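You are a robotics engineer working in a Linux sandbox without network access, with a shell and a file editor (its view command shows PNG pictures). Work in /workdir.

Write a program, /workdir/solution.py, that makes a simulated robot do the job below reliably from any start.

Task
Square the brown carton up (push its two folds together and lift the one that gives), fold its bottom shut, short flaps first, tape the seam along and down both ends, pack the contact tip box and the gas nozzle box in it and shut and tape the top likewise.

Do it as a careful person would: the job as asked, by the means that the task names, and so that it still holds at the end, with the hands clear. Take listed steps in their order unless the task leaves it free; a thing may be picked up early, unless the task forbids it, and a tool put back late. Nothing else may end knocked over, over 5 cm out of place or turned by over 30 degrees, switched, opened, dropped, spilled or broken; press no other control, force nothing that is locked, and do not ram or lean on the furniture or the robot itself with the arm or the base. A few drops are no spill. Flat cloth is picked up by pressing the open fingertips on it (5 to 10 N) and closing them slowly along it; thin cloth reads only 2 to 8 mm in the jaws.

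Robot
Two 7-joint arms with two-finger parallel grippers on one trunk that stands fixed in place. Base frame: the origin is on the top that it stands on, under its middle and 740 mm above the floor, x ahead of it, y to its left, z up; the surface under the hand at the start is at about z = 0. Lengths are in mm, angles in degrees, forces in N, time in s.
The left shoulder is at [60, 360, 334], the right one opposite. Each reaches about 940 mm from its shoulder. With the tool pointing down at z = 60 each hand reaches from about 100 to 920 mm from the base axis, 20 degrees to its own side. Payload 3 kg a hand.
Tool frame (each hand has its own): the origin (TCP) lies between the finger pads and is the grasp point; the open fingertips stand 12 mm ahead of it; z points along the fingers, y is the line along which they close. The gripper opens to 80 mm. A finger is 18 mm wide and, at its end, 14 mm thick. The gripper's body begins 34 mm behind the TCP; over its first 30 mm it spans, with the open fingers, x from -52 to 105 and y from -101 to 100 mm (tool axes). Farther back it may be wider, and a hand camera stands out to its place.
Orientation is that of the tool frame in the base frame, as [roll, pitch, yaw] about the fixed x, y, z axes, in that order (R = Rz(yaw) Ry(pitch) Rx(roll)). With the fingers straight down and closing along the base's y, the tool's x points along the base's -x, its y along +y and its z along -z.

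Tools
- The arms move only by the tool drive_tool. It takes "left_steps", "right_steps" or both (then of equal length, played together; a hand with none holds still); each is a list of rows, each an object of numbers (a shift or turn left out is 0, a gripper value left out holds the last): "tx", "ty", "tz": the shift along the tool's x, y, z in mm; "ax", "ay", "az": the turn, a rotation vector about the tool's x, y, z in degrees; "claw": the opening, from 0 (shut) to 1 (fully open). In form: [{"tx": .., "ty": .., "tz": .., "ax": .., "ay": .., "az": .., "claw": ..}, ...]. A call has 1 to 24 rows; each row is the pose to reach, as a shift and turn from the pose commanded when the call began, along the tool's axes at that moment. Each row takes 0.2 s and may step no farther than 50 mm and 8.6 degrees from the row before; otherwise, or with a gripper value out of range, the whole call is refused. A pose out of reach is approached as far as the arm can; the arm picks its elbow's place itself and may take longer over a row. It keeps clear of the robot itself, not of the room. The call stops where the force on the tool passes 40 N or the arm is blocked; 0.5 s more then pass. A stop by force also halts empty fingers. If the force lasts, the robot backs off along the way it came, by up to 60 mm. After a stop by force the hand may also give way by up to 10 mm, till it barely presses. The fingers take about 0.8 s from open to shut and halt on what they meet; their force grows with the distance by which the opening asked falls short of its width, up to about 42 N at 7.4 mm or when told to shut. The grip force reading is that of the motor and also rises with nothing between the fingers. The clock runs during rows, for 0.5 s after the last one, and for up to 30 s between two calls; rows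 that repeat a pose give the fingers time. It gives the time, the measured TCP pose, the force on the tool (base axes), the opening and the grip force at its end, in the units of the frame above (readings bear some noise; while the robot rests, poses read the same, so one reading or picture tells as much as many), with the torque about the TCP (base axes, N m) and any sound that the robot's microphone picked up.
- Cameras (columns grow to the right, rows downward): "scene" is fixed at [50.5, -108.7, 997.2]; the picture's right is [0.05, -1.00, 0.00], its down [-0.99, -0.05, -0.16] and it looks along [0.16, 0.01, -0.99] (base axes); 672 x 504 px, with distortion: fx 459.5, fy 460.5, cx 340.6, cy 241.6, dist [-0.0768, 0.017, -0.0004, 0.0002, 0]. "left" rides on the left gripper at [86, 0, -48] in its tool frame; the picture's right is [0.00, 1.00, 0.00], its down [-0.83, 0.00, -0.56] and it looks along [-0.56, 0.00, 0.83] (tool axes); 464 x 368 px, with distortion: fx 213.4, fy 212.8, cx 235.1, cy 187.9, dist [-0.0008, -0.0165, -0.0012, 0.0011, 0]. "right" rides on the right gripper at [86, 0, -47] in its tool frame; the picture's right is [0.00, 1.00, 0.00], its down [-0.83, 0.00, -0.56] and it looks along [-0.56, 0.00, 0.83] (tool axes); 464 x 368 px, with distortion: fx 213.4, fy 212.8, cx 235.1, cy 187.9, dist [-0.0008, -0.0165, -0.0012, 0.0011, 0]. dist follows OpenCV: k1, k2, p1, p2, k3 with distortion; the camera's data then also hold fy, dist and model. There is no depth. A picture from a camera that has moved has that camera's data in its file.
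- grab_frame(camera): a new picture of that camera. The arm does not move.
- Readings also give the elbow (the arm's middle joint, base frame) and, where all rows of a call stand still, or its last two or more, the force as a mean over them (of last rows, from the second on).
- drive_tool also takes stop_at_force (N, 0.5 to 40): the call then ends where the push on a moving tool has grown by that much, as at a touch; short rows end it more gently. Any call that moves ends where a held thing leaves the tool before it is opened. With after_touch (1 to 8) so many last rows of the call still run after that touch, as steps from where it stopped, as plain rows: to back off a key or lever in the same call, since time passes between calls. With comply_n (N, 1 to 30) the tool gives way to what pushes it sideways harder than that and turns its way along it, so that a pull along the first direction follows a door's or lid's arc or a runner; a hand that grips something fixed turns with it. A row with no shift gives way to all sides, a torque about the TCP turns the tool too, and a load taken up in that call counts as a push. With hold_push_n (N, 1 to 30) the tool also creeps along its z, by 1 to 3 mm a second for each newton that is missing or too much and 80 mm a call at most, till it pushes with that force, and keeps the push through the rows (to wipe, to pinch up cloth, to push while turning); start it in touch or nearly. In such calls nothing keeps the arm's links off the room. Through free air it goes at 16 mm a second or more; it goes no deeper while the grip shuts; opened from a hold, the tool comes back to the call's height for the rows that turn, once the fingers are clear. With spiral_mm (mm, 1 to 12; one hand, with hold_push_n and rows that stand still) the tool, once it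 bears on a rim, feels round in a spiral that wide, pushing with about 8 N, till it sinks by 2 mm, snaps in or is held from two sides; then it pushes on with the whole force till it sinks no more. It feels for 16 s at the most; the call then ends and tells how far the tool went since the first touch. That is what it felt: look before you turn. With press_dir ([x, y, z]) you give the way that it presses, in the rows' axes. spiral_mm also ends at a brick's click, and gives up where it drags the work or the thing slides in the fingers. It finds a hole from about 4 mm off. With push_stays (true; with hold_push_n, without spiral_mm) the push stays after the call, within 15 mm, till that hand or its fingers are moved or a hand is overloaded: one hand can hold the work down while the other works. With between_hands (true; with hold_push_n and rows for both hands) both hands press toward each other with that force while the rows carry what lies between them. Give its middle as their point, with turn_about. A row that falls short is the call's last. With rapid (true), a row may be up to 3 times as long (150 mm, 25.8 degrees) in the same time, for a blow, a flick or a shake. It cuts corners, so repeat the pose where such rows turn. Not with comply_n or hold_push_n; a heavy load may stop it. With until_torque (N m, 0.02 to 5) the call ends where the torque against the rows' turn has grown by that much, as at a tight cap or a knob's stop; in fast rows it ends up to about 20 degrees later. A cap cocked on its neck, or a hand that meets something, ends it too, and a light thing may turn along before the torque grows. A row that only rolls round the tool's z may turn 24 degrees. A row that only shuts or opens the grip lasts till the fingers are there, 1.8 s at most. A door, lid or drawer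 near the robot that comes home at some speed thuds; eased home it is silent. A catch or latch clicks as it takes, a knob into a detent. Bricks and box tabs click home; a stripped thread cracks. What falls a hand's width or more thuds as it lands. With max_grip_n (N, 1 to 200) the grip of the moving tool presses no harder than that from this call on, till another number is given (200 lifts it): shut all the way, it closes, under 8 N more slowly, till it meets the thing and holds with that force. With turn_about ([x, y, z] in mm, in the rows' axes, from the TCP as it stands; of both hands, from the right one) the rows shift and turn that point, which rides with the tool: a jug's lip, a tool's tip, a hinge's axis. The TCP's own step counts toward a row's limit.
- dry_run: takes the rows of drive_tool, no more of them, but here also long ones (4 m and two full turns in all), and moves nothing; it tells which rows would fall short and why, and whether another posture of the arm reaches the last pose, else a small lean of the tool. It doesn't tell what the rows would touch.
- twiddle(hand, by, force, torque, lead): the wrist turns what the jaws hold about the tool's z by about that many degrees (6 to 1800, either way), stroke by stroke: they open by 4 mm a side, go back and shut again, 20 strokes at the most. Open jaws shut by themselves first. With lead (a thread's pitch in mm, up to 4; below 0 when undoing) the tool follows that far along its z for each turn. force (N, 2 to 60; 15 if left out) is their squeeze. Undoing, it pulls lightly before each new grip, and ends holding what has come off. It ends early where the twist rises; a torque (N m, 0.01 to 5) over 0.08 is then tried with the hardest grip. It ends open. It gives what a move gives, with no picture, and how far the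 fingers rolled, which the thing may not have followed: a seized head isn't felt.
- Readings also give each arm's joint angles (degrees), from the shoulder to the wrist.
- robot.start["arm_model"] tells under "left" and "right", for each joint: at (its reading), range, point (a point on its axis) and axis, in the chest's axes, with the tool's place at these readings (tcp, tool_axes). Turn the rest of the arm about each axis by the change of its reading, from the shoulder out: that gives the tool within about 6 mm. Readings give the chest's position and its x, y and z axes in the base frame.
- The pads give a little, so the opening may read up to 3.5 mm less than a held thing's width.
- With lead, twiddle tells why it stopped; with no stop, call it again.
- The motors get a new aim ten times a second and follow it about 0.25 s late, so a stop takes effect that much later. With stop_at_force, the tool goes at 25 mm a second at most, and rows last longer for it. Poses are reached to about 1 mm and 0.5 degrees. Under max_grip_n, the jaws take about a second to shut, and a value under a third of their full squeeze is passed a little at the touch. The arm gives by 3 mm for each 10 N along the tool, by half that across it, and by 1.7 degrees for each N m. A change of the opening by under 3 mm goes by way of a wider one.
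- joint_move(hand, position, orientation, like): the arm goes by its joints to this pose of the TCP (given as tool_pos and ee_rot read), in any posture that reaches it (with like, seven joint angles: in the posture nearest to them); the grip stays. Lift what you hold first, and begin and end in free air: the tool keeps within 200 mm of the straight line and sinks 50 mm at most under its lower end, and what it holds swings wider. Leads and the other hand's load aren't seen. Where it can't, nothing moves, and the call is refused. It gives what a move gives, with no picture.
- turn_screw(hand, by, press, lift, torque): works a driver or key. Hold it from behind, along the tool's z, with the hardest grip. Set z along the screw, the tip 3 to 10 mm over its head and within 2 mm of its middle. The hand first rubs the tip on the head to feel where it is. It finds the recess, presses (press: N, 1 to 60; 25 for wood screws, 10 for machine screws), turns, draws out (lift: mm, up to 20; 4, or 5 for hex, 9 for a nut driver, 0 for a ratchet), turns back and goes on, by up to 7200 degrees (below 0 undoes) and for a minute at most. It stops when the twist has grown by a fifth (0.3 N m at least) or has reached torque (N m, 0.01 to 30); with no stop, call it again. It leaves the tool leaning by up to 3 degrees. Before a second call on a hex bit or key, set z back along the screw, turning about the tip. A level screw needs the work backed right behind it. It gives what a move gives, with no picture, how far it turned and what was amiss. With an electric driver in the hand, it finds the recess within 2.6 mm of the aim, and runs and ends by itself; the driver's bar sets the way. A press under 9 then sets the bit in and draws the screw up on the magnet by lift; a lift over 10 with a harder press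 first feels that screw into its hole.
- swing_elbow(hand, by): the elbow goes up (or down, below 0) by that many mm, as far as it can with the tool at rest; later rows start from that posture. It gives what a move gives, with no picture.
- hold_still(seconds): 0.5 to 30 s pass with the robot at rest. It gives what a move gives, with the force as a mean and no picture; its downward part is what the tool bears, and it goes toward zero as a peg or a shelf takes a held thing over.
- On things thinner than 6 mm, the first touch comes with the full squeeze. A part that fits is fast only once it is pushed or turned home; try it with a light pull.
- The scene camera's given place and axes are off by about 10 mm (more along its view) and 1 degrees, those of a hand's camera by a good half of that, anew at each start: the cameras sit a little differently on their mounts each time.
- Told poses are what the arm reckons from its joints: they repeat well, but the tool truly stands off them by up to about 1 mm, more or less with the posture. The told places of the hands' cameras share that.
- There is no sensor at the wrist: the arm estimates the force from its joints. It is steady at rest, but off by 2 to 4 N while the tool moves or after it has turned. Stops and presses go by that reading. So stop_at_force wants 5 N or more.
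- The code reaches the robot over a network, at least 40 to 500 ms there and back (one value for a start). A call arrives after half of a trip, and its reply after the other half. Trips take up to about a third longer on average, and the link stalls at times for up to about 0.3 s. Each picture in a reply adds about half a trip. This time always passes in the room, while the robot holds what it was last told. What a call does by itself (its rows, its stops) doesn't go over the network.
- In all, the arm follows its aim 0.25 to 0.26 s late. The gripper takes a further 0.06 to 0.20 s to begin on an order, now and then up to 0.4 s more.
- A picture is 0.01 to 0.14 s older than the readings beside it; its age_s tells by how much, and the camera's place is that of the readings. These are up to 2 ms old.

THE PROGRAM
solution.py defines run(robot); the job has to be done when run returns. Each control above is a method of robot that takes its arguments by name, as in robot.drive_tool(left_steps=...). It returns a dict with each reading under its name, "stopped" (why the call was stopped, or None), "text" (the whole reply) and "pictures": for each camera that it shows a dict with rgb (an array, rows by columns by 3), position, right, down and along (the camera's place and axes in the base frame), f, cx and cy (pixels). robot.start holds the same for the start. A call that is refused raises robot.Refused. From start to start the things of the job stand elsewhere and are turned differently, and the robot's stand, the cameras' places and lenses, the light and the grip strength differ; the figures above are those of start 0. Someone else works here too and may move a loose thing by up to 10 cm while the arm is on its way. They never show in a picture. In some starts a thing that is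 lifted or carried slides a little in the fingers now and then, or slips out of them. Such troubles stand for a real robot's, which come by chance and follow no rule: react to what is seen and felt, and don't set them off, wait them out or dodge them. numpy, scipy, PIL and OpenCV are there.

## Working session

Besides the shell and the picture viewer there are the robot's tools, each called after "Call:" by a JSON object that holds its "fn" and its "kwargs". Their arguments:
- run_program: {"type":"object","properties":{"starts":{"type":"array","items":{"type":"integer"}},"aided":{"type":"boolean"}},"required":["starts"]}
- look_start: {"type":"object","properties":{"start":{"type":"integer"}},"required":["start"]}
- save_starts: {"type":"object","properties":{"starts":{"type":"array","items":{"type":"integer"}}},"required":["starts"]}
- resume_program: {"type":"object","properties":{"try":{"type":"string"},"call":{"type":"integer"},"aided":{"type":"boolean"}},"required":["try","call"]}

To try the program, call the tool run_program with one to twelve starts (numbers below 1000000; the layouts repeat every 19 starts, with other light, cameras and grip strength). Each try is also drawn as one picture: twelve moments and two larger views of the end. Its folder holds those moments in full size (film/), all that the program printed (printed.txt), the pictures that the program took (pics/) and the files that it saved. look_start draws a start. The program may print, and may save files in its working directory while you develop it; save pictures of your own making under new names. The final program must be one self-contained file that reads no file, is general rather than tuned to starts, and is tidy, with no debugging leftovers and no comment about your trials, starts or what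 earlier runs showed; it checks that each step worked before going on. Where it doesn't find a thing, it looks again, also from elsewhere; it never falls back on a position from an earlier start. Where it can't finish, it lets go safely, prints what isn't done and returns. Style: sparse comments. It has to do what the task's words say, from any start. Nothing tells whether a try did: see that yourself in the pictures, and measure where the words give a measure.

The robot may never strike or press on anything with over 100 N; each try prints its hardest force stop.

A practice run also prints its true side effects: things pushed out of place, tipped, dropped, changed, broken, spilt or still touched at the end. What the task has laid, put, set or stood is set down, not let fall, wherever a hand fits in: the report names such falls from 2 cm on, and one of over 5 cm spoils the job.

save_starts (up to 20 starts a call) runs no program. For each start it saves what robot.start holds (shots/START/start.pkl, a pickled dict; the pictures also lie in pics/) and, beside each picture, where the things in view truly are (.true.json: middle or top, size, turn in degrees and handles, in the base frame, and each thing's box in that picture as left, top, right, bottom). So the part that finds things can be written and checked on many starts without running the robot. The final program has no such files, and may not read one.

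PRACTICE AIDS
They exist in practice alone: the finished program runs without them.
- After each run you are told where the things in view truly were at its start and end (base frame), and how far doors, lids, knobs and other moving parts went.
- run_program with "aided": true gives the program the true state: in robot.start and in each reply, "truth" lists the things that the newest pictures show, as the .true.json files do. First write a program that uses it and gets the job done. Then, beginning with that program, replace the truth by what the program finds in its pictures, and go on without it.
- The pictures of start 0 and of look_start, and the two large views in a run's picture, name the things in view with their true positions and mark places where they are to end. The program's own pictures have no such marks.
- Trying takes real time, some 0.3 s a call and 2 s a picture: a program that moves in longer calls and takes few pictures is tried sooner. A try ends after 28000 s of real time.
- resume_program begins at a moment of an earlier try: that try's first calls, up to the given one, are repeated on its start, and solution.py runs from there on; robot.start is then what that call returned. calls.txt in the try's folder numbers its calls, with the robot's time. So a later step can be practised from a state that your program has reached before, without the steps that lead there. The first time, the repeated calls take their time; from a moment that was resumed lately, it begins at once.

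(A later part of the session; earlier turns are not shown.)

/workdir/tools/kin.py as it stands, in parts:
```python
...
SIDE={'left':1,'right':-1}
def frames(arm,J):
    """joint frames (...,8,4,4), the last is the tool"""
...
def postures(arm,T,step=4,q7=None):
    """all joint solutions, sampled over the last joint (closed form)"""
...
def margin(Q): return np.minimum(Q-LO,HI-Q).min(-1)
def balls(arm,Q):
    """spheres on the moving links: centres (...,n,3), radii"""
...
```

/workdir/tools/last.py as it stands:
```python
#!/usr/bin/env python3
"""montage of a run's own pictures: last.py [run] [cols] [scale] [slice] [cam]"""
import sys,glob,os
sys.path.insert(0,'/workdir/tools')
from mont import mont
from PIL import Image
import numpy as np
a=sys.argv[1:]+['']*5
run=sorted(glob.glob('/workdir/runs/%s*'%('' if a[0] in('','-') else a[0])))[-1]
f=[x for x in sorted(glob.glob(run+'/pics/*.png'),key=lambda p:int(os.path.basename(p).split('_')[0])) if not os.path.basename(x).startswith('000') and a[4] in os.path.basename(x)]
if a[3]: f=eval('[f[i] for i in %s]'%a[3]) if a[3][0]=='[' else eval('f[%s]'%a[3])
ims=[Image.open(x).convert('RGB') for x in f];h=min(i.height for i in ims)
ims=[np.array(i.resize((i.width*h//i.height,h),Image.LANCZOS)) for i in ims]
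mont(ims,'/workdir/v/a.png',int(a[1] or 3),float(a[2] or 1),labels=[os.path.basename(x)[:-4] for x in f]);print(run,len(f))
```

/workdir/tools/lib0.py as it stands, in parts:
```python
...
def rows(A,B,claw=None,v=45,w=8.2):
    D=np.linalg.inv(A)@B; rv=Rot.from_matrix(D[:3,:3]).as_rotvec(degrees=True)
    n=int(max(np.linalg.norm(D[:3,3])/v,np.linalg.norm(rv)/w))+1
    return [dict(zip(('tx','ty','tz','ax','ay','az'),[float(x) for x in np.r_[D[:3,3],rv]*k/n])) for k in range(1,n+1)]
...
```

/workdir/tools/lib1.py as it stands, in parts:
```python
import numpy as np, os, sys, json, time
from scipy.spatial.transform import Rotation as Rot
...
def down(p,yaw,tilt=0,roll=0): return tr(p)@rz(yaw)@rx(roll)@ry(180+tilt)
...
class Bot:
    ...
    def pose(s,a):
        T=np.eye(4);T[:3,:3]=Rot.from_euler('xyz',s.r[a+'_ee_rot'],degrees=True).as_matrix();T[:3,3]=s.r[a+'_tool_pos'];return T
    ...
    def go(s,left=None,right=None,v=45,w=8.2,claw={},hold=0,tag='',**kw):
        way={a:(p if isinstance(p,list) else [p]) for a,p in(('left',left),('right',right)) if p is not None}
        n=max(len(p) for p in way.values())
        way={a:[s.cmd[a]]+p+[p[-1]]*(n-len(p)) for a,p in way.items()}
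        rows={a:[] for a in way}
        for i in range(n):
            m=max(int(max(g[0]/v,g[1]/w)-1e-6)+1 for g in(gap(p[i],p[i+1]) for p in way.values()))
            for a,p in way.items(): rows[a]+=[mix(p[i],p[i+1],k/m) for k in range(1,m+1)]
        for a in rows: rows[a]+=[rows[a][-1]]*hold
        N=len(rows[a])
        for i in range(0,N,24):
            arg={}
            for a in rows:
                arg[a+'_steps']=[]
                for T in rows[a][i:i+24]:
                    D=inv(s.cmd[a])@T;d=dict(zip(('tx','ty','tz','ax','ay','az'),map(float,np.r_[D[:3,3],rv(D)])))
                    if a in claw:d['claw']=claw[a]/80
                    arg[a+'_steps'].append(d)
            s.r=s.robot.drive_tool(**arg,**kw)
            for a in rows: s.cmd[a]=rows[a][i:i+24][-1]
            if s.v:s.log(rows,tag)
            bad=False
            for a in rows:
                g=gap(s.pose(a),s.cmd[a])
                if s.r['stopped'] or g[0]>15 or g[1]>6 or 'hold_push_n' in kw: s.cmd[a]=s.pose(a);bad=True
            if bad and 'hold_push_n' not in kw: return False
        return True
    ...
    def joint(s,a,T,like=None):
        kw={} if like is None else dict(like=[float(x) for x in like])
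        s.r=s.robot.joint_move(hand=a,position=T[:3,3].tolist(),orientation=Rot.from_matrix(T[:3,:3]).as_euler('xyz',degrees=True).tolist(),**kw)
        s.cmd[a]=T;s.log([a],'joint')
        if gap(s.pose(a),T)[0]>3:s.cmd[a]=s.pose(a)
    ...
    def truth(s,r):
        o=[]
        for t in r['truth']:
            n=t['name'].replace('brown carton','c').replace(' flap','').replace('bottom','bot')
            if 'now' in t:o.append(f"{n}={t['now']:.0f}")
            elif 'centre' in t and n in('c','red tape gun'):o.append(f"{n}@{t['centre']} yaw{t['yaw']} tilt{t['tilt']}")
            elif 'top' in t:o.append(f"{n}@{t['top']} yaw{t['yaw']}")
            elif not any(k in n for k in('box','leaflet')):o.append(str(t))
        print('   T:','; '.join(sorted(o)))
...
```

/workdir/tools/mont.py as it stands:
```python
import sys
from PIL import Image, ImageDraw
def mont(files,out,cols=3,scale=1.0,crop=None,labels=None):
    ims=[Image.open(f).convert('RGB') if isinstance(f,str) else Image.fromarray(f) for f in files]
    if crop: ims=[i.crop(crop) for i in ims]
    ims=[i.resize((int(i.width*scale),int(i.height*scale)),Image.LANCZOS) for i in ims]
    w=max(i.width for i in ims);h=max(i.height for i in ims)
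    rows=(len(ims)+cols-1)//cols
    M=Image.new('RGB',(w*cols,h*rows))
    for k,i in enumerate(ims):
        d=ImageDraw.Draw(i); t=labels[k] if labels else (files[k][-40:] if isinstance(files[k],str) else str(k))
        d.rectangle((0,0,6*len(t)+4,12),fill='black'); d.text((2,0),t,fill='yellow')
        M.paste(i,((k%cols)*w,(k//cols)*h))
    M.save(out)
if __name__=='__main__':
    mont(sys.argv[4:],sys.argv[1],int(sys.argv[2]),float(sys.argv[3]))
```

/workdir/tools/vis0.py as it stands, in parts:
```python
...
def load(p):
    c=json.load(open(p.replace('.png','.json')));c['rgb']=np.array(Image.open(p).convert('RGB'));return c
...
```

View /workdir/v/a.png

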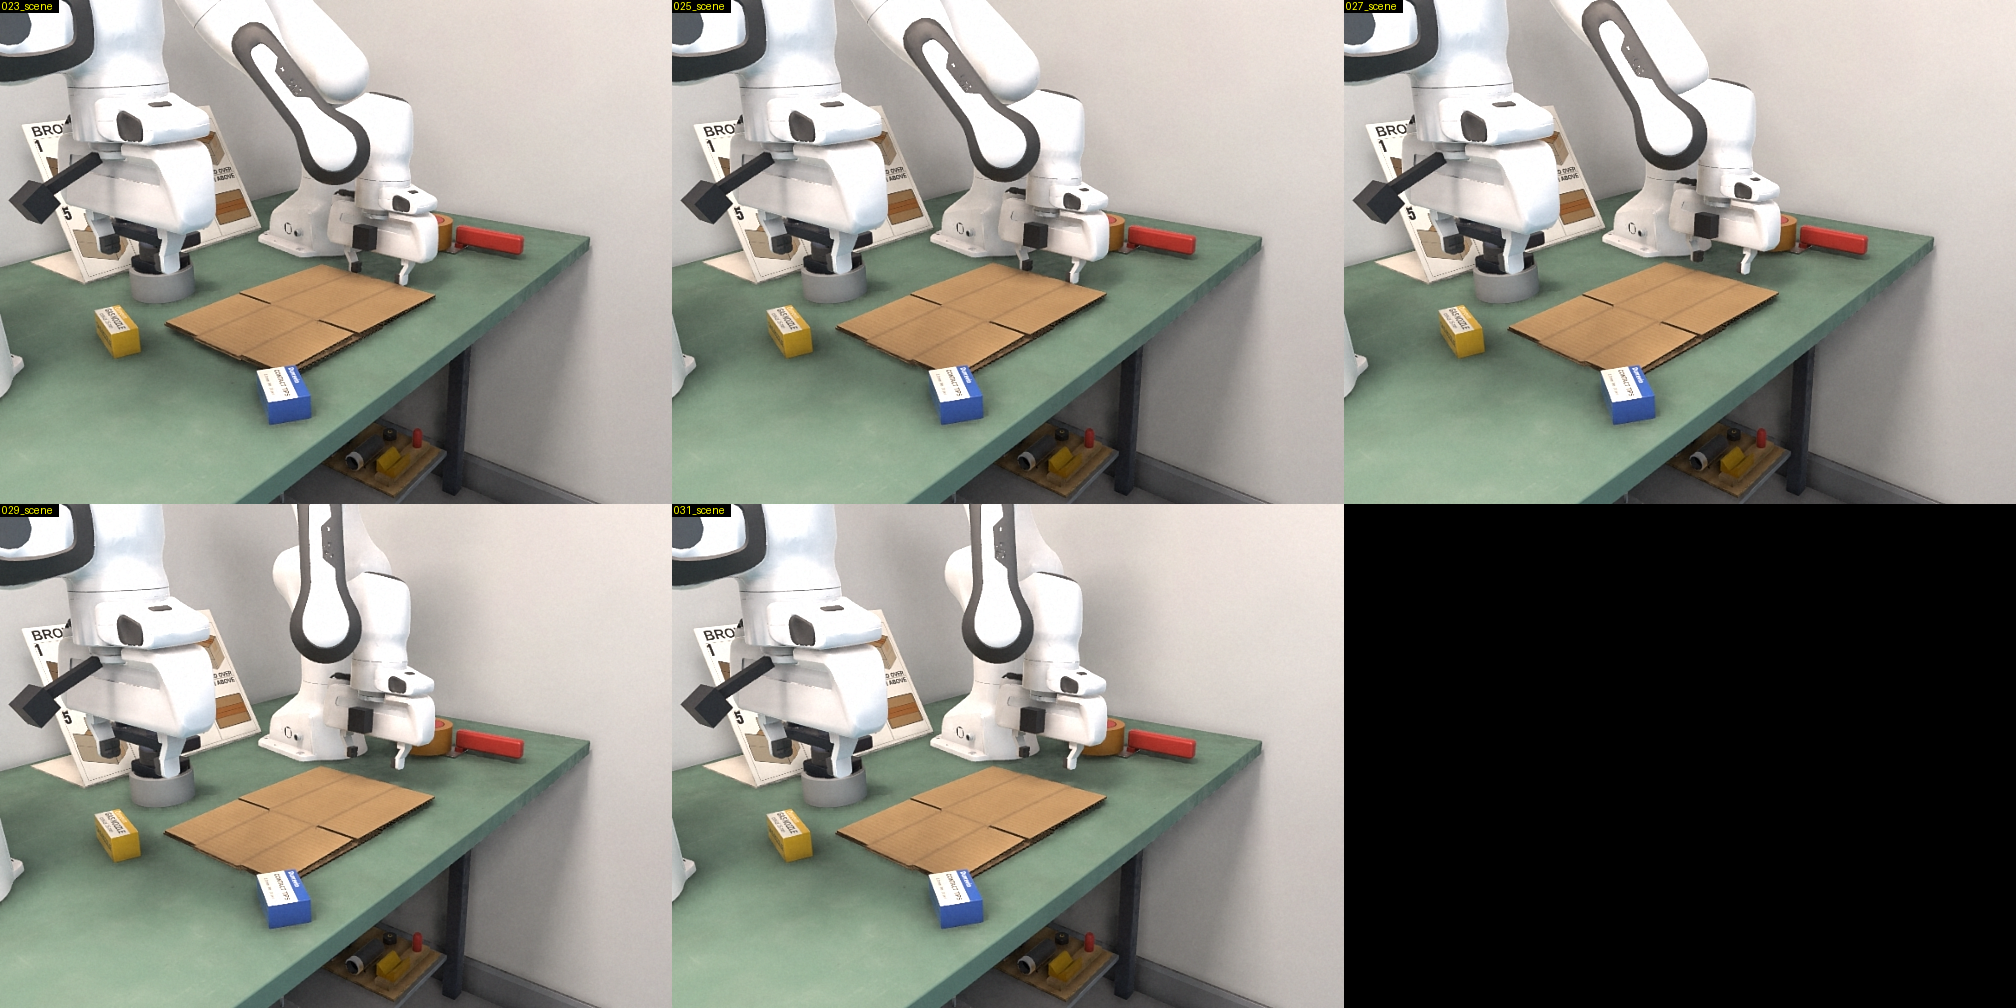

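```bash
cd /workdir; python3 - <<'E'
s=open('tools/lib1.py').read()
s=s.replace("            s.r=s.robot.drive_tool(**arg,**kw)\n","""            r0=s.r
            s.r=s.robot.drive_tool(**arg,**kw)
            with open('moves.pkl','ab') as f:
                for a in rows: pickle.dump((a,r0[a+'_joint angles'],rows[a][i:i+24],s.r[a+'_joint angles'],s.pose(a),s.r['time']-r0['time']),f)
""").replace("import numpy as np, os","import pickle, numpy as np, os")
s=s.replace("elif not any(k in n for k in('box','leaflet')):o.append(str(t))","elif not any(k in n for k in('box','leaflet','blanket','tray')):o.append(str(t))")
open('tools/lib1.py','w').write(s)
E
cat > solution.py <<'E'
import sys; sys.path.insert(0,'/workdir/tools')
from lib1 import *
def run(robot):
    b=Bot(robot);b.v=False
    g=np.random.default_rng(1)
    b.go(left=down([600,350,400],0))
    for i in range(50):
        p=g.uniform([250,-250,170],[560,100,420])
        if np.hypot(p[0]-60,p[1]+360)<300: continue
        b.go(right=down(p,g.uniform(-20,140),g.uniform(-35,35),g.uniform(-30,30)))
        if i%12==11:
            b.v=True;b.joint('right',down([450,-150,300],30),like=[30,0,0,120,0,60,0]);b.v=False
    T=down([300,-150,250],90)
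    for like in([20,30,40,160,100,30,-150],[90,30,-60,160,-110,30,60],[40,0,0,160,0,30,-50]):
        try:b.joint('right',T,like=like)
        except robot.Refused as e:print(e)
    for by in(-60,60,60):
        r=robot.swing_elbow(hand='right',by=by);print(r['right_joint angles'],r['right_elbow'],r['time'])
E
```

```text
(no output)
```

Call:
{"fn": "run_program", "kwargs": {"starts": [18]}}

```text
start 18: the program ran to its end; ended at 145 s after 58 calls; force stops 0; side effects: none; picture: runs/010_start18/film.png
truly, at the start (base frame, mm): brown carton middle [242.0, 131.0, 2.0], turned 94.0 degrees; contact tip box middle [171.0, -107.0, 14.0], turned 162.0 degrees; brown carton inside top [282.0, 134.0, 74.0], turned 94.0 degrees; gas nozzle box middle [314.0, -93.0, 18.0], turned 44.0 degrees; brown carton back bottom flap middle [313.0, 277.0, 11.0], turned to 0.0 degrees (shut 90.0, open 0.0); red tape gun middle [317.0, 462.0, 29.0], turned 166.0 degrees; brown carton back wall middle [232.0, 271.0, 11.0], turned to 178.0 degrees (shut 90.0, open 0.0); brown carton front bottom flap middle [323.0, 137.0, 2.0], turned to 0.0 degrees (shut 90.0, open 0.0); brown carton left bottom flap middle [322.0, 107.0, 8.0], turned to 0.0 degrees (shut 90.0, open 0.0); brown carton left wall middle [244.0, 101.0, 8.0], turned to 2.0 degrees (shut 90.0, open 0.0); brown carton back top flap middle [151.0, 265.0, 11.0], turned to 0.0 degrees (shut 90.0, open 0.0)
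truly, at the end (base frame, mm): brown carton middle [242.0, 131.0, 2.0], turned 94.0 degrees; contact tip box middle [171.0, -107.0, 14.0], turned 162.0 degrees; brown carton inside top [282.0, 134.0, 74.0], turned 94.0 degrees; gas nozzle box middle [314.0, -93.0, 18.0], turned 44.0 degrees; brown carton left wall middle [244.0, 101.0, 8.0], turned to 2.0 degrees (shut 90.0, open 0.0); brown carton left bottom flap middle [322.0, 107.0, 8.0], turned to 0.0 degrees (shut 90.0, open 0.0); brown carton left top flap middle [167.0, 96.0, 8.0], turned to 0.0 degrees (shut 90.0, open 0.0); brown carton front bottom flap middle [323.0, 137.0, 2.0], turned to 0.0 degrees (shut 90.0, open 0.0); brown carton front top flap middle [161.0, 126.0, 2.0], turned to 0.0 degrees (shut 90.0, open 0.0)
truly, parts that move: brown carton back bottom flap turns from 90 (shut) to 0 (open) degrees: 0 at the start, 0 to 0 on the way, 0 at the end; brown carton back wall turns from 90 (shut) to 0 (open) degrees: 178 at the start, 178 to 178 on the way, 178 at the end; brown carton front bottom flap turns from 90 (shut) to 0 (open) degrees: 0 at the start, 0 to 0 on the way, 0 at the end; brown carton left bottom flap turns from 90 (shut) to 0 (open) degrees: 0 at the start, 0 to 0 on the way, 0 at the end; brown carton left wall turns from 90 (shut) to 0 (open) degrees: 2 at the start, 2 to 2 on the way, 2 at the end; brown carton back top flap turns from 90 (shut) to 0 (open) degrees: 0 at the start, 0 to 0 on the way, 0 at the end; brown carton left top flap turns from 90 (shut) to 0 (open) degrees: 0 at the start, 0 to 0 on the way, 0 at the end; brown carton front top flap turns from 90 (shut) to 0 (open) degrees: 0 at the start, 0 to 0 on the way, 0 at the end
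33.4 joint r p[ 449.4 -150.4  299.9] err[-0.6 -0.4 -0.1] 0.2d F[ 0.1 -0.1  2.4] M[0.18, 0.05, -0.05] w80.0 q[ 26 -16   3 141   1  55  -2] 
59.2 joint r p[ 450.3 -149.7  299.7] err[ 0.3  0.3 -0.3] 0.4d F[0.7 1.9 1.8] M[0.05, 0.12, 0.01] w80.0 q[ 24 -16   4 141   1  55  -2] 
92.9 joint r p[ 450.  -150.2  300.2] err[ 0.  -0.2  0.2] 0.4d F[-1.   2.3  1.7] M[0.09, 0.13, -0.06] w80.0 q[ 25 -16   3 141   1  55  -2] 
128.3 joint r p[ 449.9 -150.   299.8] err[-0.1  0.  -0.2] 0.2d F[ 0.5 -0.1  3.2] M[0.21, 0.09, -0.06] w80.0 q[ 25 -16   3 141   1  55  -2] 
135.1 joint r p[ 300.  -150.1  249.5] err[ 0.  -0.1 -0.5] 0.3d F[-1.2  0.   1.3] M[0.29, 0.03, -0.07] w80.0 q[  2 -45  42 164  34  58 -75] 
138.5 joint r p[ 300.2 -150.1  250. ] err[ 0.2 -0.1  0. ] 0.3d F[1.2 1.7 0.7] M[0.08, 0.32, -0.17] w80.0 q[ 89 -52 -50 162 -42  64 -16] 
140.7 joint r p[ 300.  -149.6  250.2] err[0.  0.4 0.2] 0.2d F[ 0.5  1.4 -0.4] M[0.21, 0.13, -0.1] w80.0 q[ 42 -36   0 165  -1  50 -48] 
[-4.3, -49.9, 48.4, 162.7, 40.0, 62.1, -79.8] [-141.0, -283.0, 579.0] 142.6
[27.3, -36.7, 15.5, 165.2, 11.5, 51.0, -57.6] [-60.9, -398.1, 634.9] 144.1
[27.2, -36.7, 15.5, 165.1, 11.6, 51.1, -57.6] [-60.9, -398.1, 634.9] 145.0
```

```bash
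cd /workdir; cat >> tools/kin.py <<'E'
from scipy.spatial.transform import Rotation as Rot
def jac(arm,F):
    m=-SIDE[arm];ax=F[...,:7,:3,2]*np.array([m,1,m,-1,m,-1,m])[:,None]
    return np.swapaxes(np.concatenate([np.cross(ax,F[...,7:,:3,3]-F[...,:7,:3,3])/1000,ax],-1),-1,-2)
def track(arm,Q,path,it=3,w=np.ones(7),bias=None):
    Q=np.array(Q,float,ndmin=2);out=[]
    for T in path:
        for _ in range(it):
            F=frames(arm,Q);J=jac(arm,F)*w
            e=np.c_[(T[:3,3]-F[:,7,:3,3])/1000,Rot.from_matrix(T[:3,:3]@np.swapaxes(F[:,7,:3,:3],1,2)).as_rotvec()]
            d=np.swapaxes(J,1,2)@np.linalg.solve(J@np.swapaxes(J,1,2)+1e-5*np.eye(6),e[...,None])
            Q=Q+np.degrees(d[...,0])*w
        out.append(Q)
    return np.stack(out,1)
E
python3 - <<'E'
import sys,glob,pickle;sys.path.insert(0,'tools')
from kin import *;from lib1 import gap
np.set_printoptions(precision=0,suppress=True,linewidth=200)
f=open(sorted(glob.glob('runs/*'))[-1]+'/moves.pkl','rb');M=[]
try:
    while 1:M.append(pickle.load(f))
except EOFError:pass
for a,q0,rows,q1,T,dt in M:
    P=track(a,q0,rows)[0];print(np.array(q1),P[-1]-q1,'m%.0f'%margin(P).min(),len(rows),'%.1f'%(dt-.2*len(rows)),'%.0f'%gap(T,rows[-1])[0])
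E
```

```text
[ -2.  -3.   2. 112.   0.  71.   1.] [-0. -0.  0.  0. -0. -0.  0.] m34 4 0.6 1
[ 31.  11.  19. 128.  15.  37. -94.] [ 1. -0. -1.  0.  1. -0. -1.] m42 17 0.6 1
[ 22.   2.   3. 118.  14.  73.  35.] [ 1.  0. -1. -0. -0. -0. -0.] m46 19 0.6 0
[ 32. -11.  21. 155. -10.  10.   9.] [ 0.  0. -0. -0. -1.  0.  0.] m19 10 0.7 1
[ 40. -46. -15. 158.  20.  65.  -3.] [-2.  0.  2.  0.  1.  0. -1.] m14 6 0.8 1
[ 52.   3. -17. 127.  50.  29. -23.] [ 3. -0. -3.  0.  1. -1. -0.] m19 7 0.6 1
[ 50. -13. -24. 130.  -7.  88. -76.] [-3.  0.  2.  0.  0. -0. -0.] m44 12 0.6 1
[ 44. -38.   6. 165.  33.  44.  35.] [ 1.  0. -1. -0. -0. -0.  0.] m9 14 0.6 1
[ 43. -18. -18. 129.   6.  78. -37.] [ 1. -0. -1.  0. -0. -0.  0.] m13 9 0.6 0
[ 62. -14. -12. 134.  28.  64. -65.] [-1. -0.  1.  0.  0. -0. -0.] m39 6 0.6 1
[ 54.   6. -14. 133. -16.   7.  36.] [-0.  0.  0.  0.  2. -0. -2.] m35 11 0.6 1
[ 42.  12.  -3. 118.  26.  55.   7.] [-1.  0.  1.  0. -0. -0.  0.] m42 6 0.6 0
[  27.    0.  -10.  123.    4.   63. -108.] [ 1.  0. -1. -0. -0.  0.  0.] m34 12 0.8 0
[ 43. -13.  22. 121.  -9.  97. -50.] [ 1.  0. -1. -0. -0.  0.  0.] m42 9 0.6 0
[ 39.  -1.   5. 138.  44.  57. -93.] [ 1. -0. -1.  0.  0. -0.  0.] m35 8 0.6 1
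[ 34. -40.  12. 173.  40.  31. -79.] [ 0.  0. -0. -0. -1.  0.  0.] m1 5 0.6 0
[ 17. -23.  42. 147.   6.  57. -43.] [-1. -0.  1.  0.  1. -0. -1.] m5 5 0.6 1
[ -2.   6.  46. 107. -23.  76.  16.] [-3.  1.  3. -0. -0.  0.  0.] m31 8 0.5 1
[-11.  -0.  33. 143.  18.  15.  16.] [-1. -0.  1. -0. -1.  0.  1.] m31 7 0.6 1
[-12. -11.  34. 138.  -1.  60. -25.] [ 2.  0. -2.  0. -1. -0.  1.] m31 9 0.8 0
[ -1.  -2.  51. 118.  -7.  62.  14.] [-2. -0.  2.  0.  0. -0. -0.] m38 6 0.6 1
[ 11. -26.  33. 143.  -7.  74. -96.] [-0. -0.  0.  0.  0. -0.  0.] m31 13 0.7 1
[ 31. -15.   9. 131. -19.  45. -39.] [ 0. -0. -0.  0. -0. -0.  0.] m35 8 0.6 0
[ 24.  -8.  11. 148. -22.  56.  -9.] [ 1. -0. -0. -0.  0.  0. -0.] m26 6 0.5 0
[  30.    2.    4.  139.   19.   29. -118.] [ 1. -0. -1.  0. -0.  0.  1.] m26 11 0.6 0
[  8. -16.  16. 134. -16.  58.  20.] [ 1.  0. -1. -0. -0.  0.  0.] m30 16 0.6 1
[ 17.  -2.  15. 108.  -9.  84. -47.] [ 0.  0. -0. -0. -0.  0.  0.] m43 9 0.6 0
[ 14. -15.  13. 123.  24. 102.   7.] [ 0. -0.  0.  0. -0. -0. -0.] m51 9 0.8 1
[ 19.  -8.  38. 137. -26.  60.  31.] [-0. -0.  0.  0.  0. -0. -0.] m36 8 0.6 0
[ 19.   5.  34. 132. -24.  30. -28.] [-0. -0.  0. -0. -0.  0.  0.] m37 8 0.5 0
[  -3.   11.   17.  116.   -1.   80. -122.] [-2.  0.  2. -0. -1.  0.  0.] m38 8 0.6 1
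[ 27.  18.  31.  97. -27.  96.  30.] [-1.  0.  1. -0. -0.  0. -0.] m50 15 0.9 1
[ 21. -31.  18. 161.   1.  31.  38.] [-1.  0.  1. -0.  1.  1. -1.] m13 7 0.5 1
[ 41.  -1.  14. 119. -12.  75. -59.] [ 1. -0. -1.  0. -0. -0.  0.] m15 16 0.6 1
[ 32.   6.  13. 127.  27.  69.  38.] [ 0. -0. -0.  0.  0. -0. -1.] m36 6 0.6 1
[ 21. -12.  14. 141. -14.  30.  64.] [ 1. -0. -1.  0. -1. -0.  0.] m33 7 0.6 1
[ 22. -22.   9. 130. -15.  82.  30.] [ 0.  0. -0. -0. -0.  0.  0.] m34 6 0.6 0
[ 16.  -2.  17. 144. -43.  44.  76.] [ 0. -0. -0.  0. -0. -0.  0.] m30 5 0.6 1
[ 36. -14.   9. 123. -18.  83. -86.] [ 0.  0. -0. -0. -0.  0.  0.] m30 18 0.5 1
[ 47.  32.   4.  97. -27.  68.  64.] [-3.  0.  3. -0. -1.  1.  1.] m52 17 0.8 1
[ 61. -22. -34. 166.  18.   3. -15.] [-4.  1.  6. -1.  8.  1. -6.] m8 7 0.6 1
[ 44.  12.   2. 126. -25.  57.  16.] [-3. -0.  3.  0. -1.  0.  1.] m12 7 0.6 0
[ 32. -27. -15. 171. -18.  30.  19.] [-2.  0.  3. -0.  2.  0. -1.] m3 5 0.6 1
[ 116.  -42. -104.  146.  -22.   10.  -95.] [-0.  0.  0.  0.  1. -0. -1.] m4 14 0.5 0
[ 164.  -33. -114.  107.  -47.   68.   66.] [ 41.  17. -49.   2.  26. -12. -16.] m-41 15 0.7 0
[123. -41. -96. 139. -86.  40. -39.] [ 1.  4. -1.  0.  3. -3. -0.] m2 16 0.6 0
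[ 31. -21.  30. 164. -32.  37.   7.] [ 0.  0. -1. -0. -0.  0. -0.] m10 7 0.7 1
[ 27.   3.  22. 107. -27.  70. -27.] [ 0. -0. -0. -0. -0.  0.  0.] m15 8 0.7 1
```

```bash
cd /workdir
cat > tools/plan.py <<'E'
import sys;sys.path.insert(0,'/workdir/tools')
from kin import *;from lib1 import *
def dense(way,v=25,w=8):
    out=[way[0]]
    for A,B in zip(way,way[1:]):
        g=gap(A,B);m=int(max(g[0]/v,g[1]/w))+1;out+=[mix(A,B,k/m) for k in range(1,m+1)]
    return out
def seg(C,a,b):
    a=np.array(a,float);d=np.array(b)-a;t=np.clip((C-a)@d/(d@d),0,1);return np.linalg.norm(C-a-t[...,None]*d,axis=-1)
def clear(arm,Q,parts=False):
    C,R=balls(arm,Q);s=SIDE[arm]
    own=(seg(C[...,8:,:],(60,360*s,40),(60,360*s,334))-R[8:]-70).min(-1)
    fold=(np.linalg.norm(C[...,14:,None,:]-C[...,None,:4,:],axis=-1)-R[14:,None]-R[:4]).min((-1,-2))
    oth=(seg(C,(60,-360*s,40),(60,-360*s,334))-R-90).min(-1)
    pole=np.minimum(seg(C,(0,0,0),(0,0,100))-R-50,seg(C,(0,0,100),(-250,0,1000))-R-25).min(-1)
    wall=np.minimum(690-np.abs(C[...,1])-R,C[...,0]+300-R).min(-1)
    tab=(C[...,:15,2]-R[:15]).min(-1)
    P=np.stack([own,fold,oth,pole,wall,tab],-1)
    return P if parts else P.min(-1)
def best(arm,way,step=6,n=1,ok=None):
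    path=dense(way);Q=postures(arm,path[0],step)
    if not len(Q): return -99,None
    Q=Q[(margin(Q)>2)&(clear(arm,Q)>-10)]
    if ok is not None and len(Q): Q=Q[ok(Q)]
    if not len(Q): return -98,None
    P=track(arm,Q,path,it=2)
    jump=np.abs(np.diff(P,axis=1)).max((1,2)) if len(path)>1 else 0*Q[:,0]
    sc=np.minimum(np.minimum(margin(P).min(1),clear(arm,P).min(1)/2+5),40-jump)
    k=np.argsort(-sc)
    return (sc[k[0]],P[k[0]]) if n==1 else (sc[k[:n]],P[k[:n]])
def show(arm,way,tag='',**kw):
    s,P=best(arm,way,**kw)
    if P is None: print(tag,arm,'none');return
    print(tag,arm,'%.0f'%s,P[0].round().astype(int),P[-1].round().astype(int),'m%.0f'%margin(P).min(),clear(arm,P,True).min(0).round().astype(int));return P
def tip(p,yaw,tilt,off=(-9,0,12),roll=0): return down(p,yaw,tilt,roll)@tr(-np.array(off))
E
python3 - <<'E'
import sys;sys.path.insert(0,'tools')
from plan import *
for cx,cy,yaw in((290,0,90),(290,-40,90),(290,40,90),(270,0,60),(270,0,120),(250,0,45),(250,0,135)):
    C=tr(cx,cy,0)@rz(yaw)@tr(-70,0,0)
    L=lambda x,z,t=0:C@tip([x,0,z],180,-t)
    R=lambda x,z,t=10:C@tip([x,0,z],0,-t)
    w=[L(255,60),L(255,3)]+[L(100+140*np.cos(a),4+140*np.sin(a)) for a in np.radians(np.arange(0,100,10))]
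    show('left',w,(cx,cy,yaw))
    show('right',[R(-112,60),R(-112,3),R(-104,20,38)],(cx,cy,yaw))
E
```

```text
(290, 0, 90) left 6 [ -40  -30   98  168   78   30 -106] [-22 -34  84 153  53  45 -73] m6 [ 42 239 307  70 141 126]
(290, 0, 90) right 11 [ -19   20   58  152  142  -14 -196] [ -13   18   36  163  114   27 -183] m11 [105 207 415 216 237 102]
(290, -40, 90) left 10 [ -39  -34  102  164   77   34 -100] [-28 -36  91 147  54  47 -70] m10 [ 65 257 270  50 141 126]
(290, -40, 90) right 13 [  15   12   -9  158 -127  -15   44] [ -62   51   39  151 -149   -6   29] m13 [ 77 195 502 245  15  70]
(290, 40, 90) left 2 [-81  26  85 172 -78  26 -10] [-68  26 110 160 -42  38  -9] m2 [ 96 224 345 178 106 126]
(290, 40, 90) right 14 [  -7   21   53  148  142  -15 -190] [   0   18   32  160  121   27 -182] m14 [121 223 375 191 255 102]
(270, 0, 60) left 19 [-64  59  78 154 -86  57 -34] [-44  57  93 150 -70  63 -18] m19 [188 284 315 183  34 126]
(270, 0, 60) right -16 [  75    4   -7  163  162   -3 -154] [  89   11  -24  177  180   45 -173] m-16 [-27 165 340  94 273 102]
(270, 0, 120) left -7 [  38   11   29  157  159  -15 -154] [  23   20   44  128  158  -40 -158] m-7 [ 45 173 190  78 273 126]
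(270, 0, 120) right 20 [ -63  -40  104  154   81   48 -148] [ -95  -41  121  148   90   72 -169] m20 [188 298 297  78 214 102]
(250, 0, 45) left 20 [ 131  -40 -110  150  -72   40  -52] [134 -35 -85 152 -54  46 -41] m20 [206 292 304 185 123 126]
(250, 0, 45) right 0 [ 131    8  -57  162 -158   -5 -172] [  98   11  -10  174 -142   40 -173] m0 [ 16 170 318  26 257 102]
(250, 0, 135) left -5 [  96   11  -25  156 -161  -15 -172] [  96   18  -37  129 -163  -38 -179] m-5 [ 70 177 194  23 282 126]
(250, 0, 135) right 25 [ 108   32  -67  149   70   43 -154] [  78   39  -51  139   77   69 -171] m25 [226 326 316 118 250 102]
```

```bash
cd /workdir; cat >> tools/plan.py <<'E'
def prep(b,arm,way,good=10,step=4):
    q=np.array(b.r[arm+'_joint angles']);P=track(arm,q,dense([b.cmd[arm]]+way),it=2)[0]
    s0=min(margin(P[2:]).min() if len(P)>2 else 99,clear(arm,P).min()/2+5,40-np.abs(np.diff(P,axis=0)).max())
    if s0>=good: b.go(**{arm:way[0]});return
    def ok(Q):
        L=q+(Q[:,None]-q)*np.linspace(0.1,1,10)[:,None];return clear(arm,L).min(1)>0
    sc,Ps=best(arm,way,step,400,ok)
    k=np.argmax(np.minimum(sc,good+3)-np.abs(Ps[:,0]-q).max(1)/60)
    print('prep',arm,'%.0f -> %.0f'%(s0,sc[k]),Ps[k,0].round())
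    b.joint(arm,way[0],like=Ps[k,0])
E
cat > solution.py <<'E'
import sys; sys.path.insert(0,'/workdir/tools')
from plan import *
def run(robot):
    b=Bot(robot)
    C0=tr(182,205,0)@rz(21);C=tr(320,-70,0)@rz(90)
    H=down([70,0,23],0)
    up=tr(0,0,150)
    w=[up@C0@H,C0@H,mix(C0@H,C@H,.5)@tr(-30,0,0),C@H,up@C@H]
    b.go(left=down([480,450,350],0))
    prep(b,'right',w)
    b.go(right=[tr(0,0,10)@w[1]]);b.go(right=w[1],v=4);b.go(right=w[2:4],v=20,w=5);b.go(right=w[4]);b.pic('scene')
E
```

```text
(no output)
```

Call:
{"fn": "run_program", "kwargs": {"starts": [7], "aided": true}}

```text
start 7: the program ran to its end; ended at 13 s after 7 calls; force stops 0; side effects: none; picture: runs/011_start7/film.png
truly, at the start (base frame, mm): contact tip box middle [154.0, -220.0, 14.0], turned 167.0 degrees; brown carton inside top [196.0, 168.0, 74.0], turned 21.0 degrees; gas nozzle box middle [101.0, -29.0, 18.0], turned -88.0 degrees; red tape gun middle [246.0, 475.0, 29.0], turned 180.0 degrees; brown carton back top flap middle [283.0, 331.0, 11.0], turned to 0.0 degrees (shut 90.0, open 0.0); brown carton back wall middle [312.0, 255.0, 11.0], turned to 178.0 degrees (shut 90.0, open 0.0); brown carton front top flap middle [152.0, 280.0, 2.0], turned to 0.0 degrees (shut 90.0, open 0.0); brown carton right bottom flap middle [368.0, 194.0, 4.0], turned to -0.0 degrees (shut 90.0, open 0.0); brown carton left top flap middle [126.0, 266.0, 8.0], turned to 0.0 degrees (shut 90.0, open 0.0); brown carton back bottom flap middle [342.0, 180.0, 11.0], turned to 0.0 degrees (shut 90.0, open 0.0); brown carton left wall middle [154.0, 194.0, 8.0], turned to 2.0 degrees (shut 90.0, open 0.0)
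truly, at the end (base frame, mm): brown carton middle [302.0, -64.0, 2.0], turned 81.0 degrees; contact tip box middle [154.0, -220.0, 14.0], turned 167.0 degrees; brown carton inside top [341.0, -70.0, 74.0], turned 81.0 degrees; gas nozzle box middle [101.0, -29.0, 18.0], turned -88.0 degrees; brown carton back wall middle [325.0, 74.0, 11.0], turned to 178.0 degrees (shut 90.0, open 0.0); brown carton left wall middle [298.0, -94.0, 8.0], turned to 2.0 degrees (shut 90.0, open 0.0); brown carton back bottom flap middle [405.0, 61.0, 10.0], turned to 0.1 degrees (shut 90.0, open 0.0); brown carton front bottom flap middle [383.0, -77.0, 2.0], turned to 0.1 degrees (shut 90.0, open 0.0); brown carton back top flap middle [244.0, 87.0, 11.0], turned to 0.0 degrees (shut 90.0, open 0.0); brown carton front top flap middle [222.0, -51.0, 2.0], turned to 0.1 degrees (shut 90.0, open 0.0); brown carton left bottom flap middle [374.0, -106.0, 8.0], turned to 0.0 degrees (shut 90.0, open 0.0); brown carton left top flap middle [221.0, -81.0, 8.0], turned to 0.0 degrees (shut 90.0, open 0.0); brown carton right bottom flap middle [406.0, 92.0, 4.0], turned to -0.0 degrees (shut 90.0, open 0.0); red tape gun middle [246.0, 475.0, 29.0], turned 180.0 degrees
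truly, parts that move: brown carton back top flap turns from 90 (shut) to 0 (open) degrees: 0 at the start, 0 to 0 on the way, 0 at the end; brown carton back wall turns from 90 (shut) to 0 (open) degrees: 178 at the start, 178 to 178 on the way, 178 at the end; brown carton front top flap turns from 90 (shut) to 0 (open) degrees: 0 at the start, 0 to 0.1 on the way, 0.1 at the end; brown carton right bottom flap turns from 90 (shut) to 0 (open) degrees: -0 at the start, -0 to -0 on the way, -0 at the end; brown carton left top flap turns from 90 (shut) to 0 (open) degrees: 0 at the start, 0 to 0 on the way, 0 at the end; brown carton back bottom flap turns from 90 (shut) to 0 (open) degrees: 0 at the start, 0 to 0.1 on the way, 0.1 at the end; brown carton left wall turns from 90 (shut) to 0 (open) degrees: 2 at the start, 2 to 2 on the way, 2 at the end; brown carton front bottom flap turns from 90 (shut) to 0 (open) degrees: 0 at the start, 0 to 0.1 on the way, 0.1 at the end
1.4  l p[480.9 450.  350.3] err[0.9 0.  0.3] 0.3d F[ 0.1  0.  -0.5] M[-0.14, 0.05, 0.0] w79.9 q[ 16 -23 -26 138 -11  64  -3] 
4.4  r p[247.  230.5 173.1] err[-0.4  0.4  0.1] 0.2d F[-0.4  1.1  1.4] M[-0.03, -0.02, 0.08] w79.9 q[ 54  24  20 111 -12  46  59] 
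6.0  r p[246.4 230.7  33.9] err[-1.   0.6  0.9] 0.1d F[-2.  -2.8  0.1] M[0.3, -0.11, 0.02] w79.9 q[ 58  40  15 110 -18  32  63] 
7.3  r p[247.2 230.7  25.1] err[-0.2  0.6  2.1] 0.0d F[-0.4 -3.3  5.2] M[0.24, -0.03, 0.06] w79.9 q[ 58  42  14 109 -18  32  63] 
11.1  r p[319.6   1.6  24.8] err[-0.4  1.6  1.8] 0.1d F[ 0.3 -0.4  4.6] M[0.37, 0.18, 0.11] w79.9 q[ 24  26  23 143 -39  16  -7] 
12.6  r p[319.2  -0.  173.3] err[-0.8 -0.   0.3] 0.2d F[ 2.2 -4.1 -1.3] M[0.51, 0.3, 0.06] w79.9 q[  6  -3  49 148   4  34 -39] 
   T: c back bot=0; c back top=0; c back wall=178; c front bot=0; c front top=0; c inside@[341.0, -70.0, 74.0] yaw81.0; c left bot=0; c left top=0; c left wall=2; c right bot=-0; c@[302.0, -64.0, 2.0] yaw81.0 tilt0; red tape gun@[246.0, 475.0, 29.0] yaw180.0 tilt0
```

```bash
cd /workdir; cat > solution.py <<'E'
import sys; sys.path.insert(0,'/workdir/tools')
from plan import *
def run(robot):
    b=Bot(robot)
    C=tr(302,-64,0)@rz(81)
    L=lambda x,z,t=0:C@tip([x,0,z],180,-t)
    R=lambda x,z,t=10:C@tip([x,0,z],0,-t)
    def at(phi,k=0):
        a=np.radians(phi);return L(100+(140-k)*np.cos(a)+4*np.sin(a),max(3,4+140*np.sin(a)-12))
    prep(b,'right',[R(-112,120),R(-112,3),R(-104,20,38)])
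    prep(b,'left',[L(255,120),L(255,3)]+[at(p) for p in range(0,100,10)])
    b.go(left=[L(255,3)],right=[R(-112,3)],v=25)
    b.go(right=R(-100,3),v=3)
    for x in(243,240,238):
        b.go(left=L(x,3),v=3)
    b.pic('scene')
    for phi in(8,15,25):
        b.go(left=at(phi,3),v=4);b.pic('scene')
    b.go(left=[at(p,1) for p in(30,35,40,45,50)],v=6);b.log(['right']);b.pic('scene')
E
```

```text
(no output)
```

Call:
{"fn": "resume_program", "kwargs": {"try": "011_start7", "call": 7, "aided": true}}

```text
start 7: the program ran to its end; ended at 39 s after 16 calls; force stops 1, the hardest at 43 N; side effects: none; picture: runs/012_start7/film.png
truly, at the start (base frame, mm): contact tip box middle [154.0, -220.0, 14.0], turned 167.0 degrees; brown carton inside top [196.0, 168.0, 74.0], turned 21.0 degrees; gas nozzle box middle [101.0, -29.0, 18.0], turned -88.0 degrees; red tape gun middle [246.0, 475.0, 29.0], turned 180.0 degrees; brown carton back top flap middle [283.0, 331.0, 11.0], turned to 0.0 degrees (shut 90.0, open 0.0); brown carton back wall middle [312.0, 255.0, 11.0], turned to 178.0 degrees (shut 90.0, open 0.0); brown carton front top flap middle [152.0, 280.0, 2.0], turned to 0.0 degrees (shut 90.0, open 0.0); brown carton right bottom flap middle [368.0, 194.0, 4.0], turned to -0.0 degrees (shut 90.0, open 0.0); brown carton left top flap middle [126.0, 266.0, 8.0], turned to 0.0 degrees (shut 90.0, open 0.0); brown carton back bottom flap middle [342.0, 180.0, 11.0], turned to 0.0 degrees (shut 90.0, open 0.0); brown carton left wall middle [154.0, 194.0, 8.0], turned to 2.0 degrees (shut 90.0, open 0.0)
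truly, at the end (base frame, mm): brown carton middle [300.0, -75.0, 2.0], turned 81.0 degrees; contact tip box middle [154.0, -220.0, 14.0], turned 167.0 degrees; brown carton inside top [339.0, -81.0, 74.0], turned 81.0 degrees; gas nozzle box middle [101.0, -29.0, 18.0], turned -88.0 degrees; brown carton left wall middle [295.0, -105.0, 8.0], turned to 2.0 degrees (shut 90.0, open 0.0); brown carton left bottom flap middle [371.0, -117.0, 8.0], turned to 0.1 degrees (shut 90.0, open 0.0); brown carton left top flap middle [218.0, -92.0, 8.0], turned to 0.1 degrees (shut 90.0, open 0.0); brown carton back wall middle [323.0, 63.0, 11.0], turned to 178.0 degrees (shut 90.0, open 0.0); brown carton front bottom flap middle [380.0, -88.0, 2.0], turned to -0.0 degrees (shut 90.0, open 0.0); brown carton front top flap middle [220.0, -62.0, 2.0], turned to -0.0 degrees (shut 90.0, open 0.0); brown carton right bottom flap middle [404.0, 80.0, 4.0], turned to 0.0 degrees (shut 90.0, open 0.0); brown carton back top flap middle [242.0, 76.0, 10.0], turned to 0.2 degrees (shut 90.0, open 0.0); brown carton back bottom flap middle [403.0, 50.0, 10.0], turned to 0.3 degrees (shut 90.0, open 0.0); red tape gun middle [246.0, 475.0, 29.0], turned 180.0 degrees; orange spatter blanket middle [155.0, -589.0, 23.0], its own corners [[173.0, -600.0, 1.0], [203.0, -456.0, 27.0], [159.0, -579.0, 67.0], [81.0, -745.0, 6.0]], 24% lying open
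truly, parts that move: brown carton back top flap turns from 90 (shut) to 0 (open) degrees: 0 at the start, 0 to 0.2 on the way, 0.2 at the end; brown carton back wall turns from 90 (shut) to 0 (open) degrees: 178 at the start, 178 to 178 on the way, 178 at the end; brown carton front top flap turns from 90 (shut) to 0 (open) degrees: 0 at the start, 0 to 0.1 on the way, -0 at the end; brown carton right bottom flap turns from 90 (shut) to 0 (open) degrees: -0 at the start, -0 to -0 on the way, 0 at the end; brown carton left top flap turns from 90 (shut) to 0 (open) degrees: 0 at the start, 0 to 0.1 on the way, 0.1 at the end; brown carton back bottom flap turns from 90 (shut) to 0 (open) degrees: 0 at the start, 0 to 0.3 on the way, 0.3 at the end; brown carton left wall turns from 90 (shut) to 0 (open) degrees: 2 at the start, 2 to 2 on the way, 2 at the end; brown carton front bottom flap turns from 90 (shut) to 0 (open) degrees: 0 at the start, 0 to 0.1 on the way, -0 at the end
99   55   -7] 
28.2  l p[340.9 180.7  15.2] err[0.3 0.7 0.2] 0.2d F[1.  1.7 2.5] M[0.12, 0.13, -0.23] w79.9 q[ 120  -62 -114  155  -99   55   -7] 
   T: c back bot=0; c back top=0; c back wall=178; c front bot=0; c front top=0; c inside@[341.0, -72.0, 74.0] yaw81.0; c left bot=0; c left top=0; c left wall=2; c right bot=-0; c@[302.0, -65.0, 2.0] yaw81.0 tilt0; red tape gun@[246.0, 475.0, 29.0] yaw180.0 tilt0
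29.9  l p[340.3 179.1  23. ] err[-0.1  0.9 -0.5] 0.3d F[1.  3.9 1.1] M[0.16, 0.09, -0.41] w79.9 q[ 120  -61 -112  156  -97   55   -7] 
   T: c back bot=0; c back top=0; c back wall=178; c front bot=0; c front top=0; c inside@[340.0, -75.0, 76.0] yaw81.0; c left bot=0; c left top=0; c left wall=2; c@[302.0, -67.0, 4.0] yaw81.0 tilt1; red tape gun@[246.0, 475.0, 29.0] yaw180.0 tilt0
32.1  l p[340.5 176.9  39.4] err[ 0.6  1.5 -0.8] 0.4d F[0.3 6.  0.3] M[0.32, 0.1, -0.36] w79.9 q[ 118  -60 -108  157  -94   56   -9] 
   T: c back bot=0; c back top=0; c back wall=178; c front bot=0; c front top=0; c inside@[340.0, -79.0, 80.0] yaw81.0; c left bot=0; c left top=0; c left wall=2; c@[301.0, -68.0, 9.0] yaw81.0 tilt4; red tape gun@[246.0, 475.0, 29.0] yaw180.0 tilt0
34.6  l p[339.4 172.3  63. ] err[ 0.7  4.3 -0.2] 0.7d F[ 2.5 14.7  2.3] M[0.24, 0.14, -0.04] w79.9 q[ 116  -59 -103  158  -89   57  -10] 
   T: c back bot=0; c back top=0; c back wall=178; c front bot=0; c front top=0; c inside@[338.0, -87.0, 87.0] yaw81.0; c left bot=0; c left top=0; c left wall=2; c@[301.0, -70.0, 16.0] yaw81.0 tilt8; red tape gun@[246.0, 475.0, 29.0] yaw180.0 tilt0
37.9  l p[337.4 156.3  99.1] err[  3.9  21.4 -12.1] 1.7d F[0.8 0.4 3. ] M[-0.08, 0.16, -0.14] w79.9 q[115 -58 -95 158 -81  61 -11] stopped in row 11 (left hand): the force on the tool passed its limit at 43 N (the readings are from after the stop); the commanded pose is now the measured one stops so far:1, the hardest at 43 N
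37.9  r p[ 282.1 -184.6   13.7] err[ -2.5 -11.    0.4] 1.4d F[ 0.8 -2.3  0.8] M[0.22, 0.42, 0.14] w79.9 q[  32   21   14  153  134    0 -170] stopped in row 11 (left hand): the force on the tool passed its limit at 43 N (the readings are from after the stop); the commanded pose is now the measured one stops so far:1, the hardest at 43 N
   T: c back bot=0; c back top=0; c back wall=178; c front bot=-0; c front top=-0; c inside@[339.0, -81.0, 74.0] yaw81.0; c left bot=0; c left top=0; c left wall=2; c right bot=0; c@[300.0, -75.0, 2.0] yaw81.0 tilt0; red tape gun@[246.0, 475.0, 29.0] yaw180.0 tilt0
```

```bash
cd /workdir; tools/last.py - 3 1 -3:; cut -c1-200 $(ls -d runs/* | tail -1)/printed.txt | head -12
```

```text
/workdir/runs/012_start7 3
prep right -4 -> 9 [ -49.   17.   90.  152.  153.  -22. -196.]
17.5 joint r p[ 282.9 -185.5  130.1] err[ 0.1 -0.1 -0.2] 0.2d F[ 0.8 -4.3 -1.6] M[0.51, 0.18, 0.0] w79.9 q[ -50   20   94  154  144  -24 -186] 
prep left 5 -> 10 [ 97. -44. -82. 164. -67.  49. -24.]
20.7 joint l p[343.5 196.5 132.2] err[ 0.2 -0.2  0.2] 0.4d F[ 1.8 -1.1  0.6] M[0.11, 0.2, -0.19] w79.9 q[ 96 -41 -81 164 -65  46 -25] 
23.2  l p[343.3 196.2  14.7] err[ 0.  -0.5 -0.3] 0.2d F[-0.2 -2.4  2.2] M[0.22, 0.1, -0.14] w79.9 q[ 118  -60 -114  156  -99   53   -9] 
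23.2  r p[ 282.6 -184.9   13.8] err[-0.2  0.5  0.5] 0.3d F[ 0.9 -1.6  3. ] M[0.21, 0.44, 0.0] w79.9 q[  32   20   14  153  134    2 -171] 
24.7  r p[ 284.3 -174.4   13.8] err[-0.3 -0.8  0.5] 0.2d F[-1.1 -7.3  2.4] M[0.56, -0.11, -0.04] w79.9 q[  32   21   15  152  134    0 -170] 
26.3  l p[341.4 184.6  15.2] err[-0.  -0.3  0.2] 0.2d F[ 0.5 -1.2  1.5] M[0.21, 0.13, -0.16] w79.9 q[ 119  -61 -114  156  -99   54   -8] 
27.3  l p[340.9 181.7  14.7] err[-0.1 -0.2 -0.3] 0.2d F[ 0.4 -0.4  1.7] M[0.11, 0.21, -0.23] w79.9 q[ 120  -62 -114  155  -99   55   -7] 
28.2  l p[340.9 180.7  15.2] err[0.3 0.7 0.2] 0.2d F[1.  1.7 2.5] M[0.12, 0.13, -0.23] w79.9 q[ 120  -62 -114  155  -99   55   -7] 
   T: c back bot=0; c back top=0; c back wall=178; c front bot=0; c front top=0; c inside@[341.0, -72.0, 74.0] yaw81.0; c left bot=0; c left top=0; c left wall=2; c right bot=-0; c@[302.0, -65.0, 2.0]
29.9  l p[340.3 179.1  23. ] err[-0.1  0.9 -0.5] 0.3d F[1.  3.9 1.1] M[0.16, 0.09, -0.41] w79.9 q[ 120  -61 -112  156  -97   55   -7] 
```

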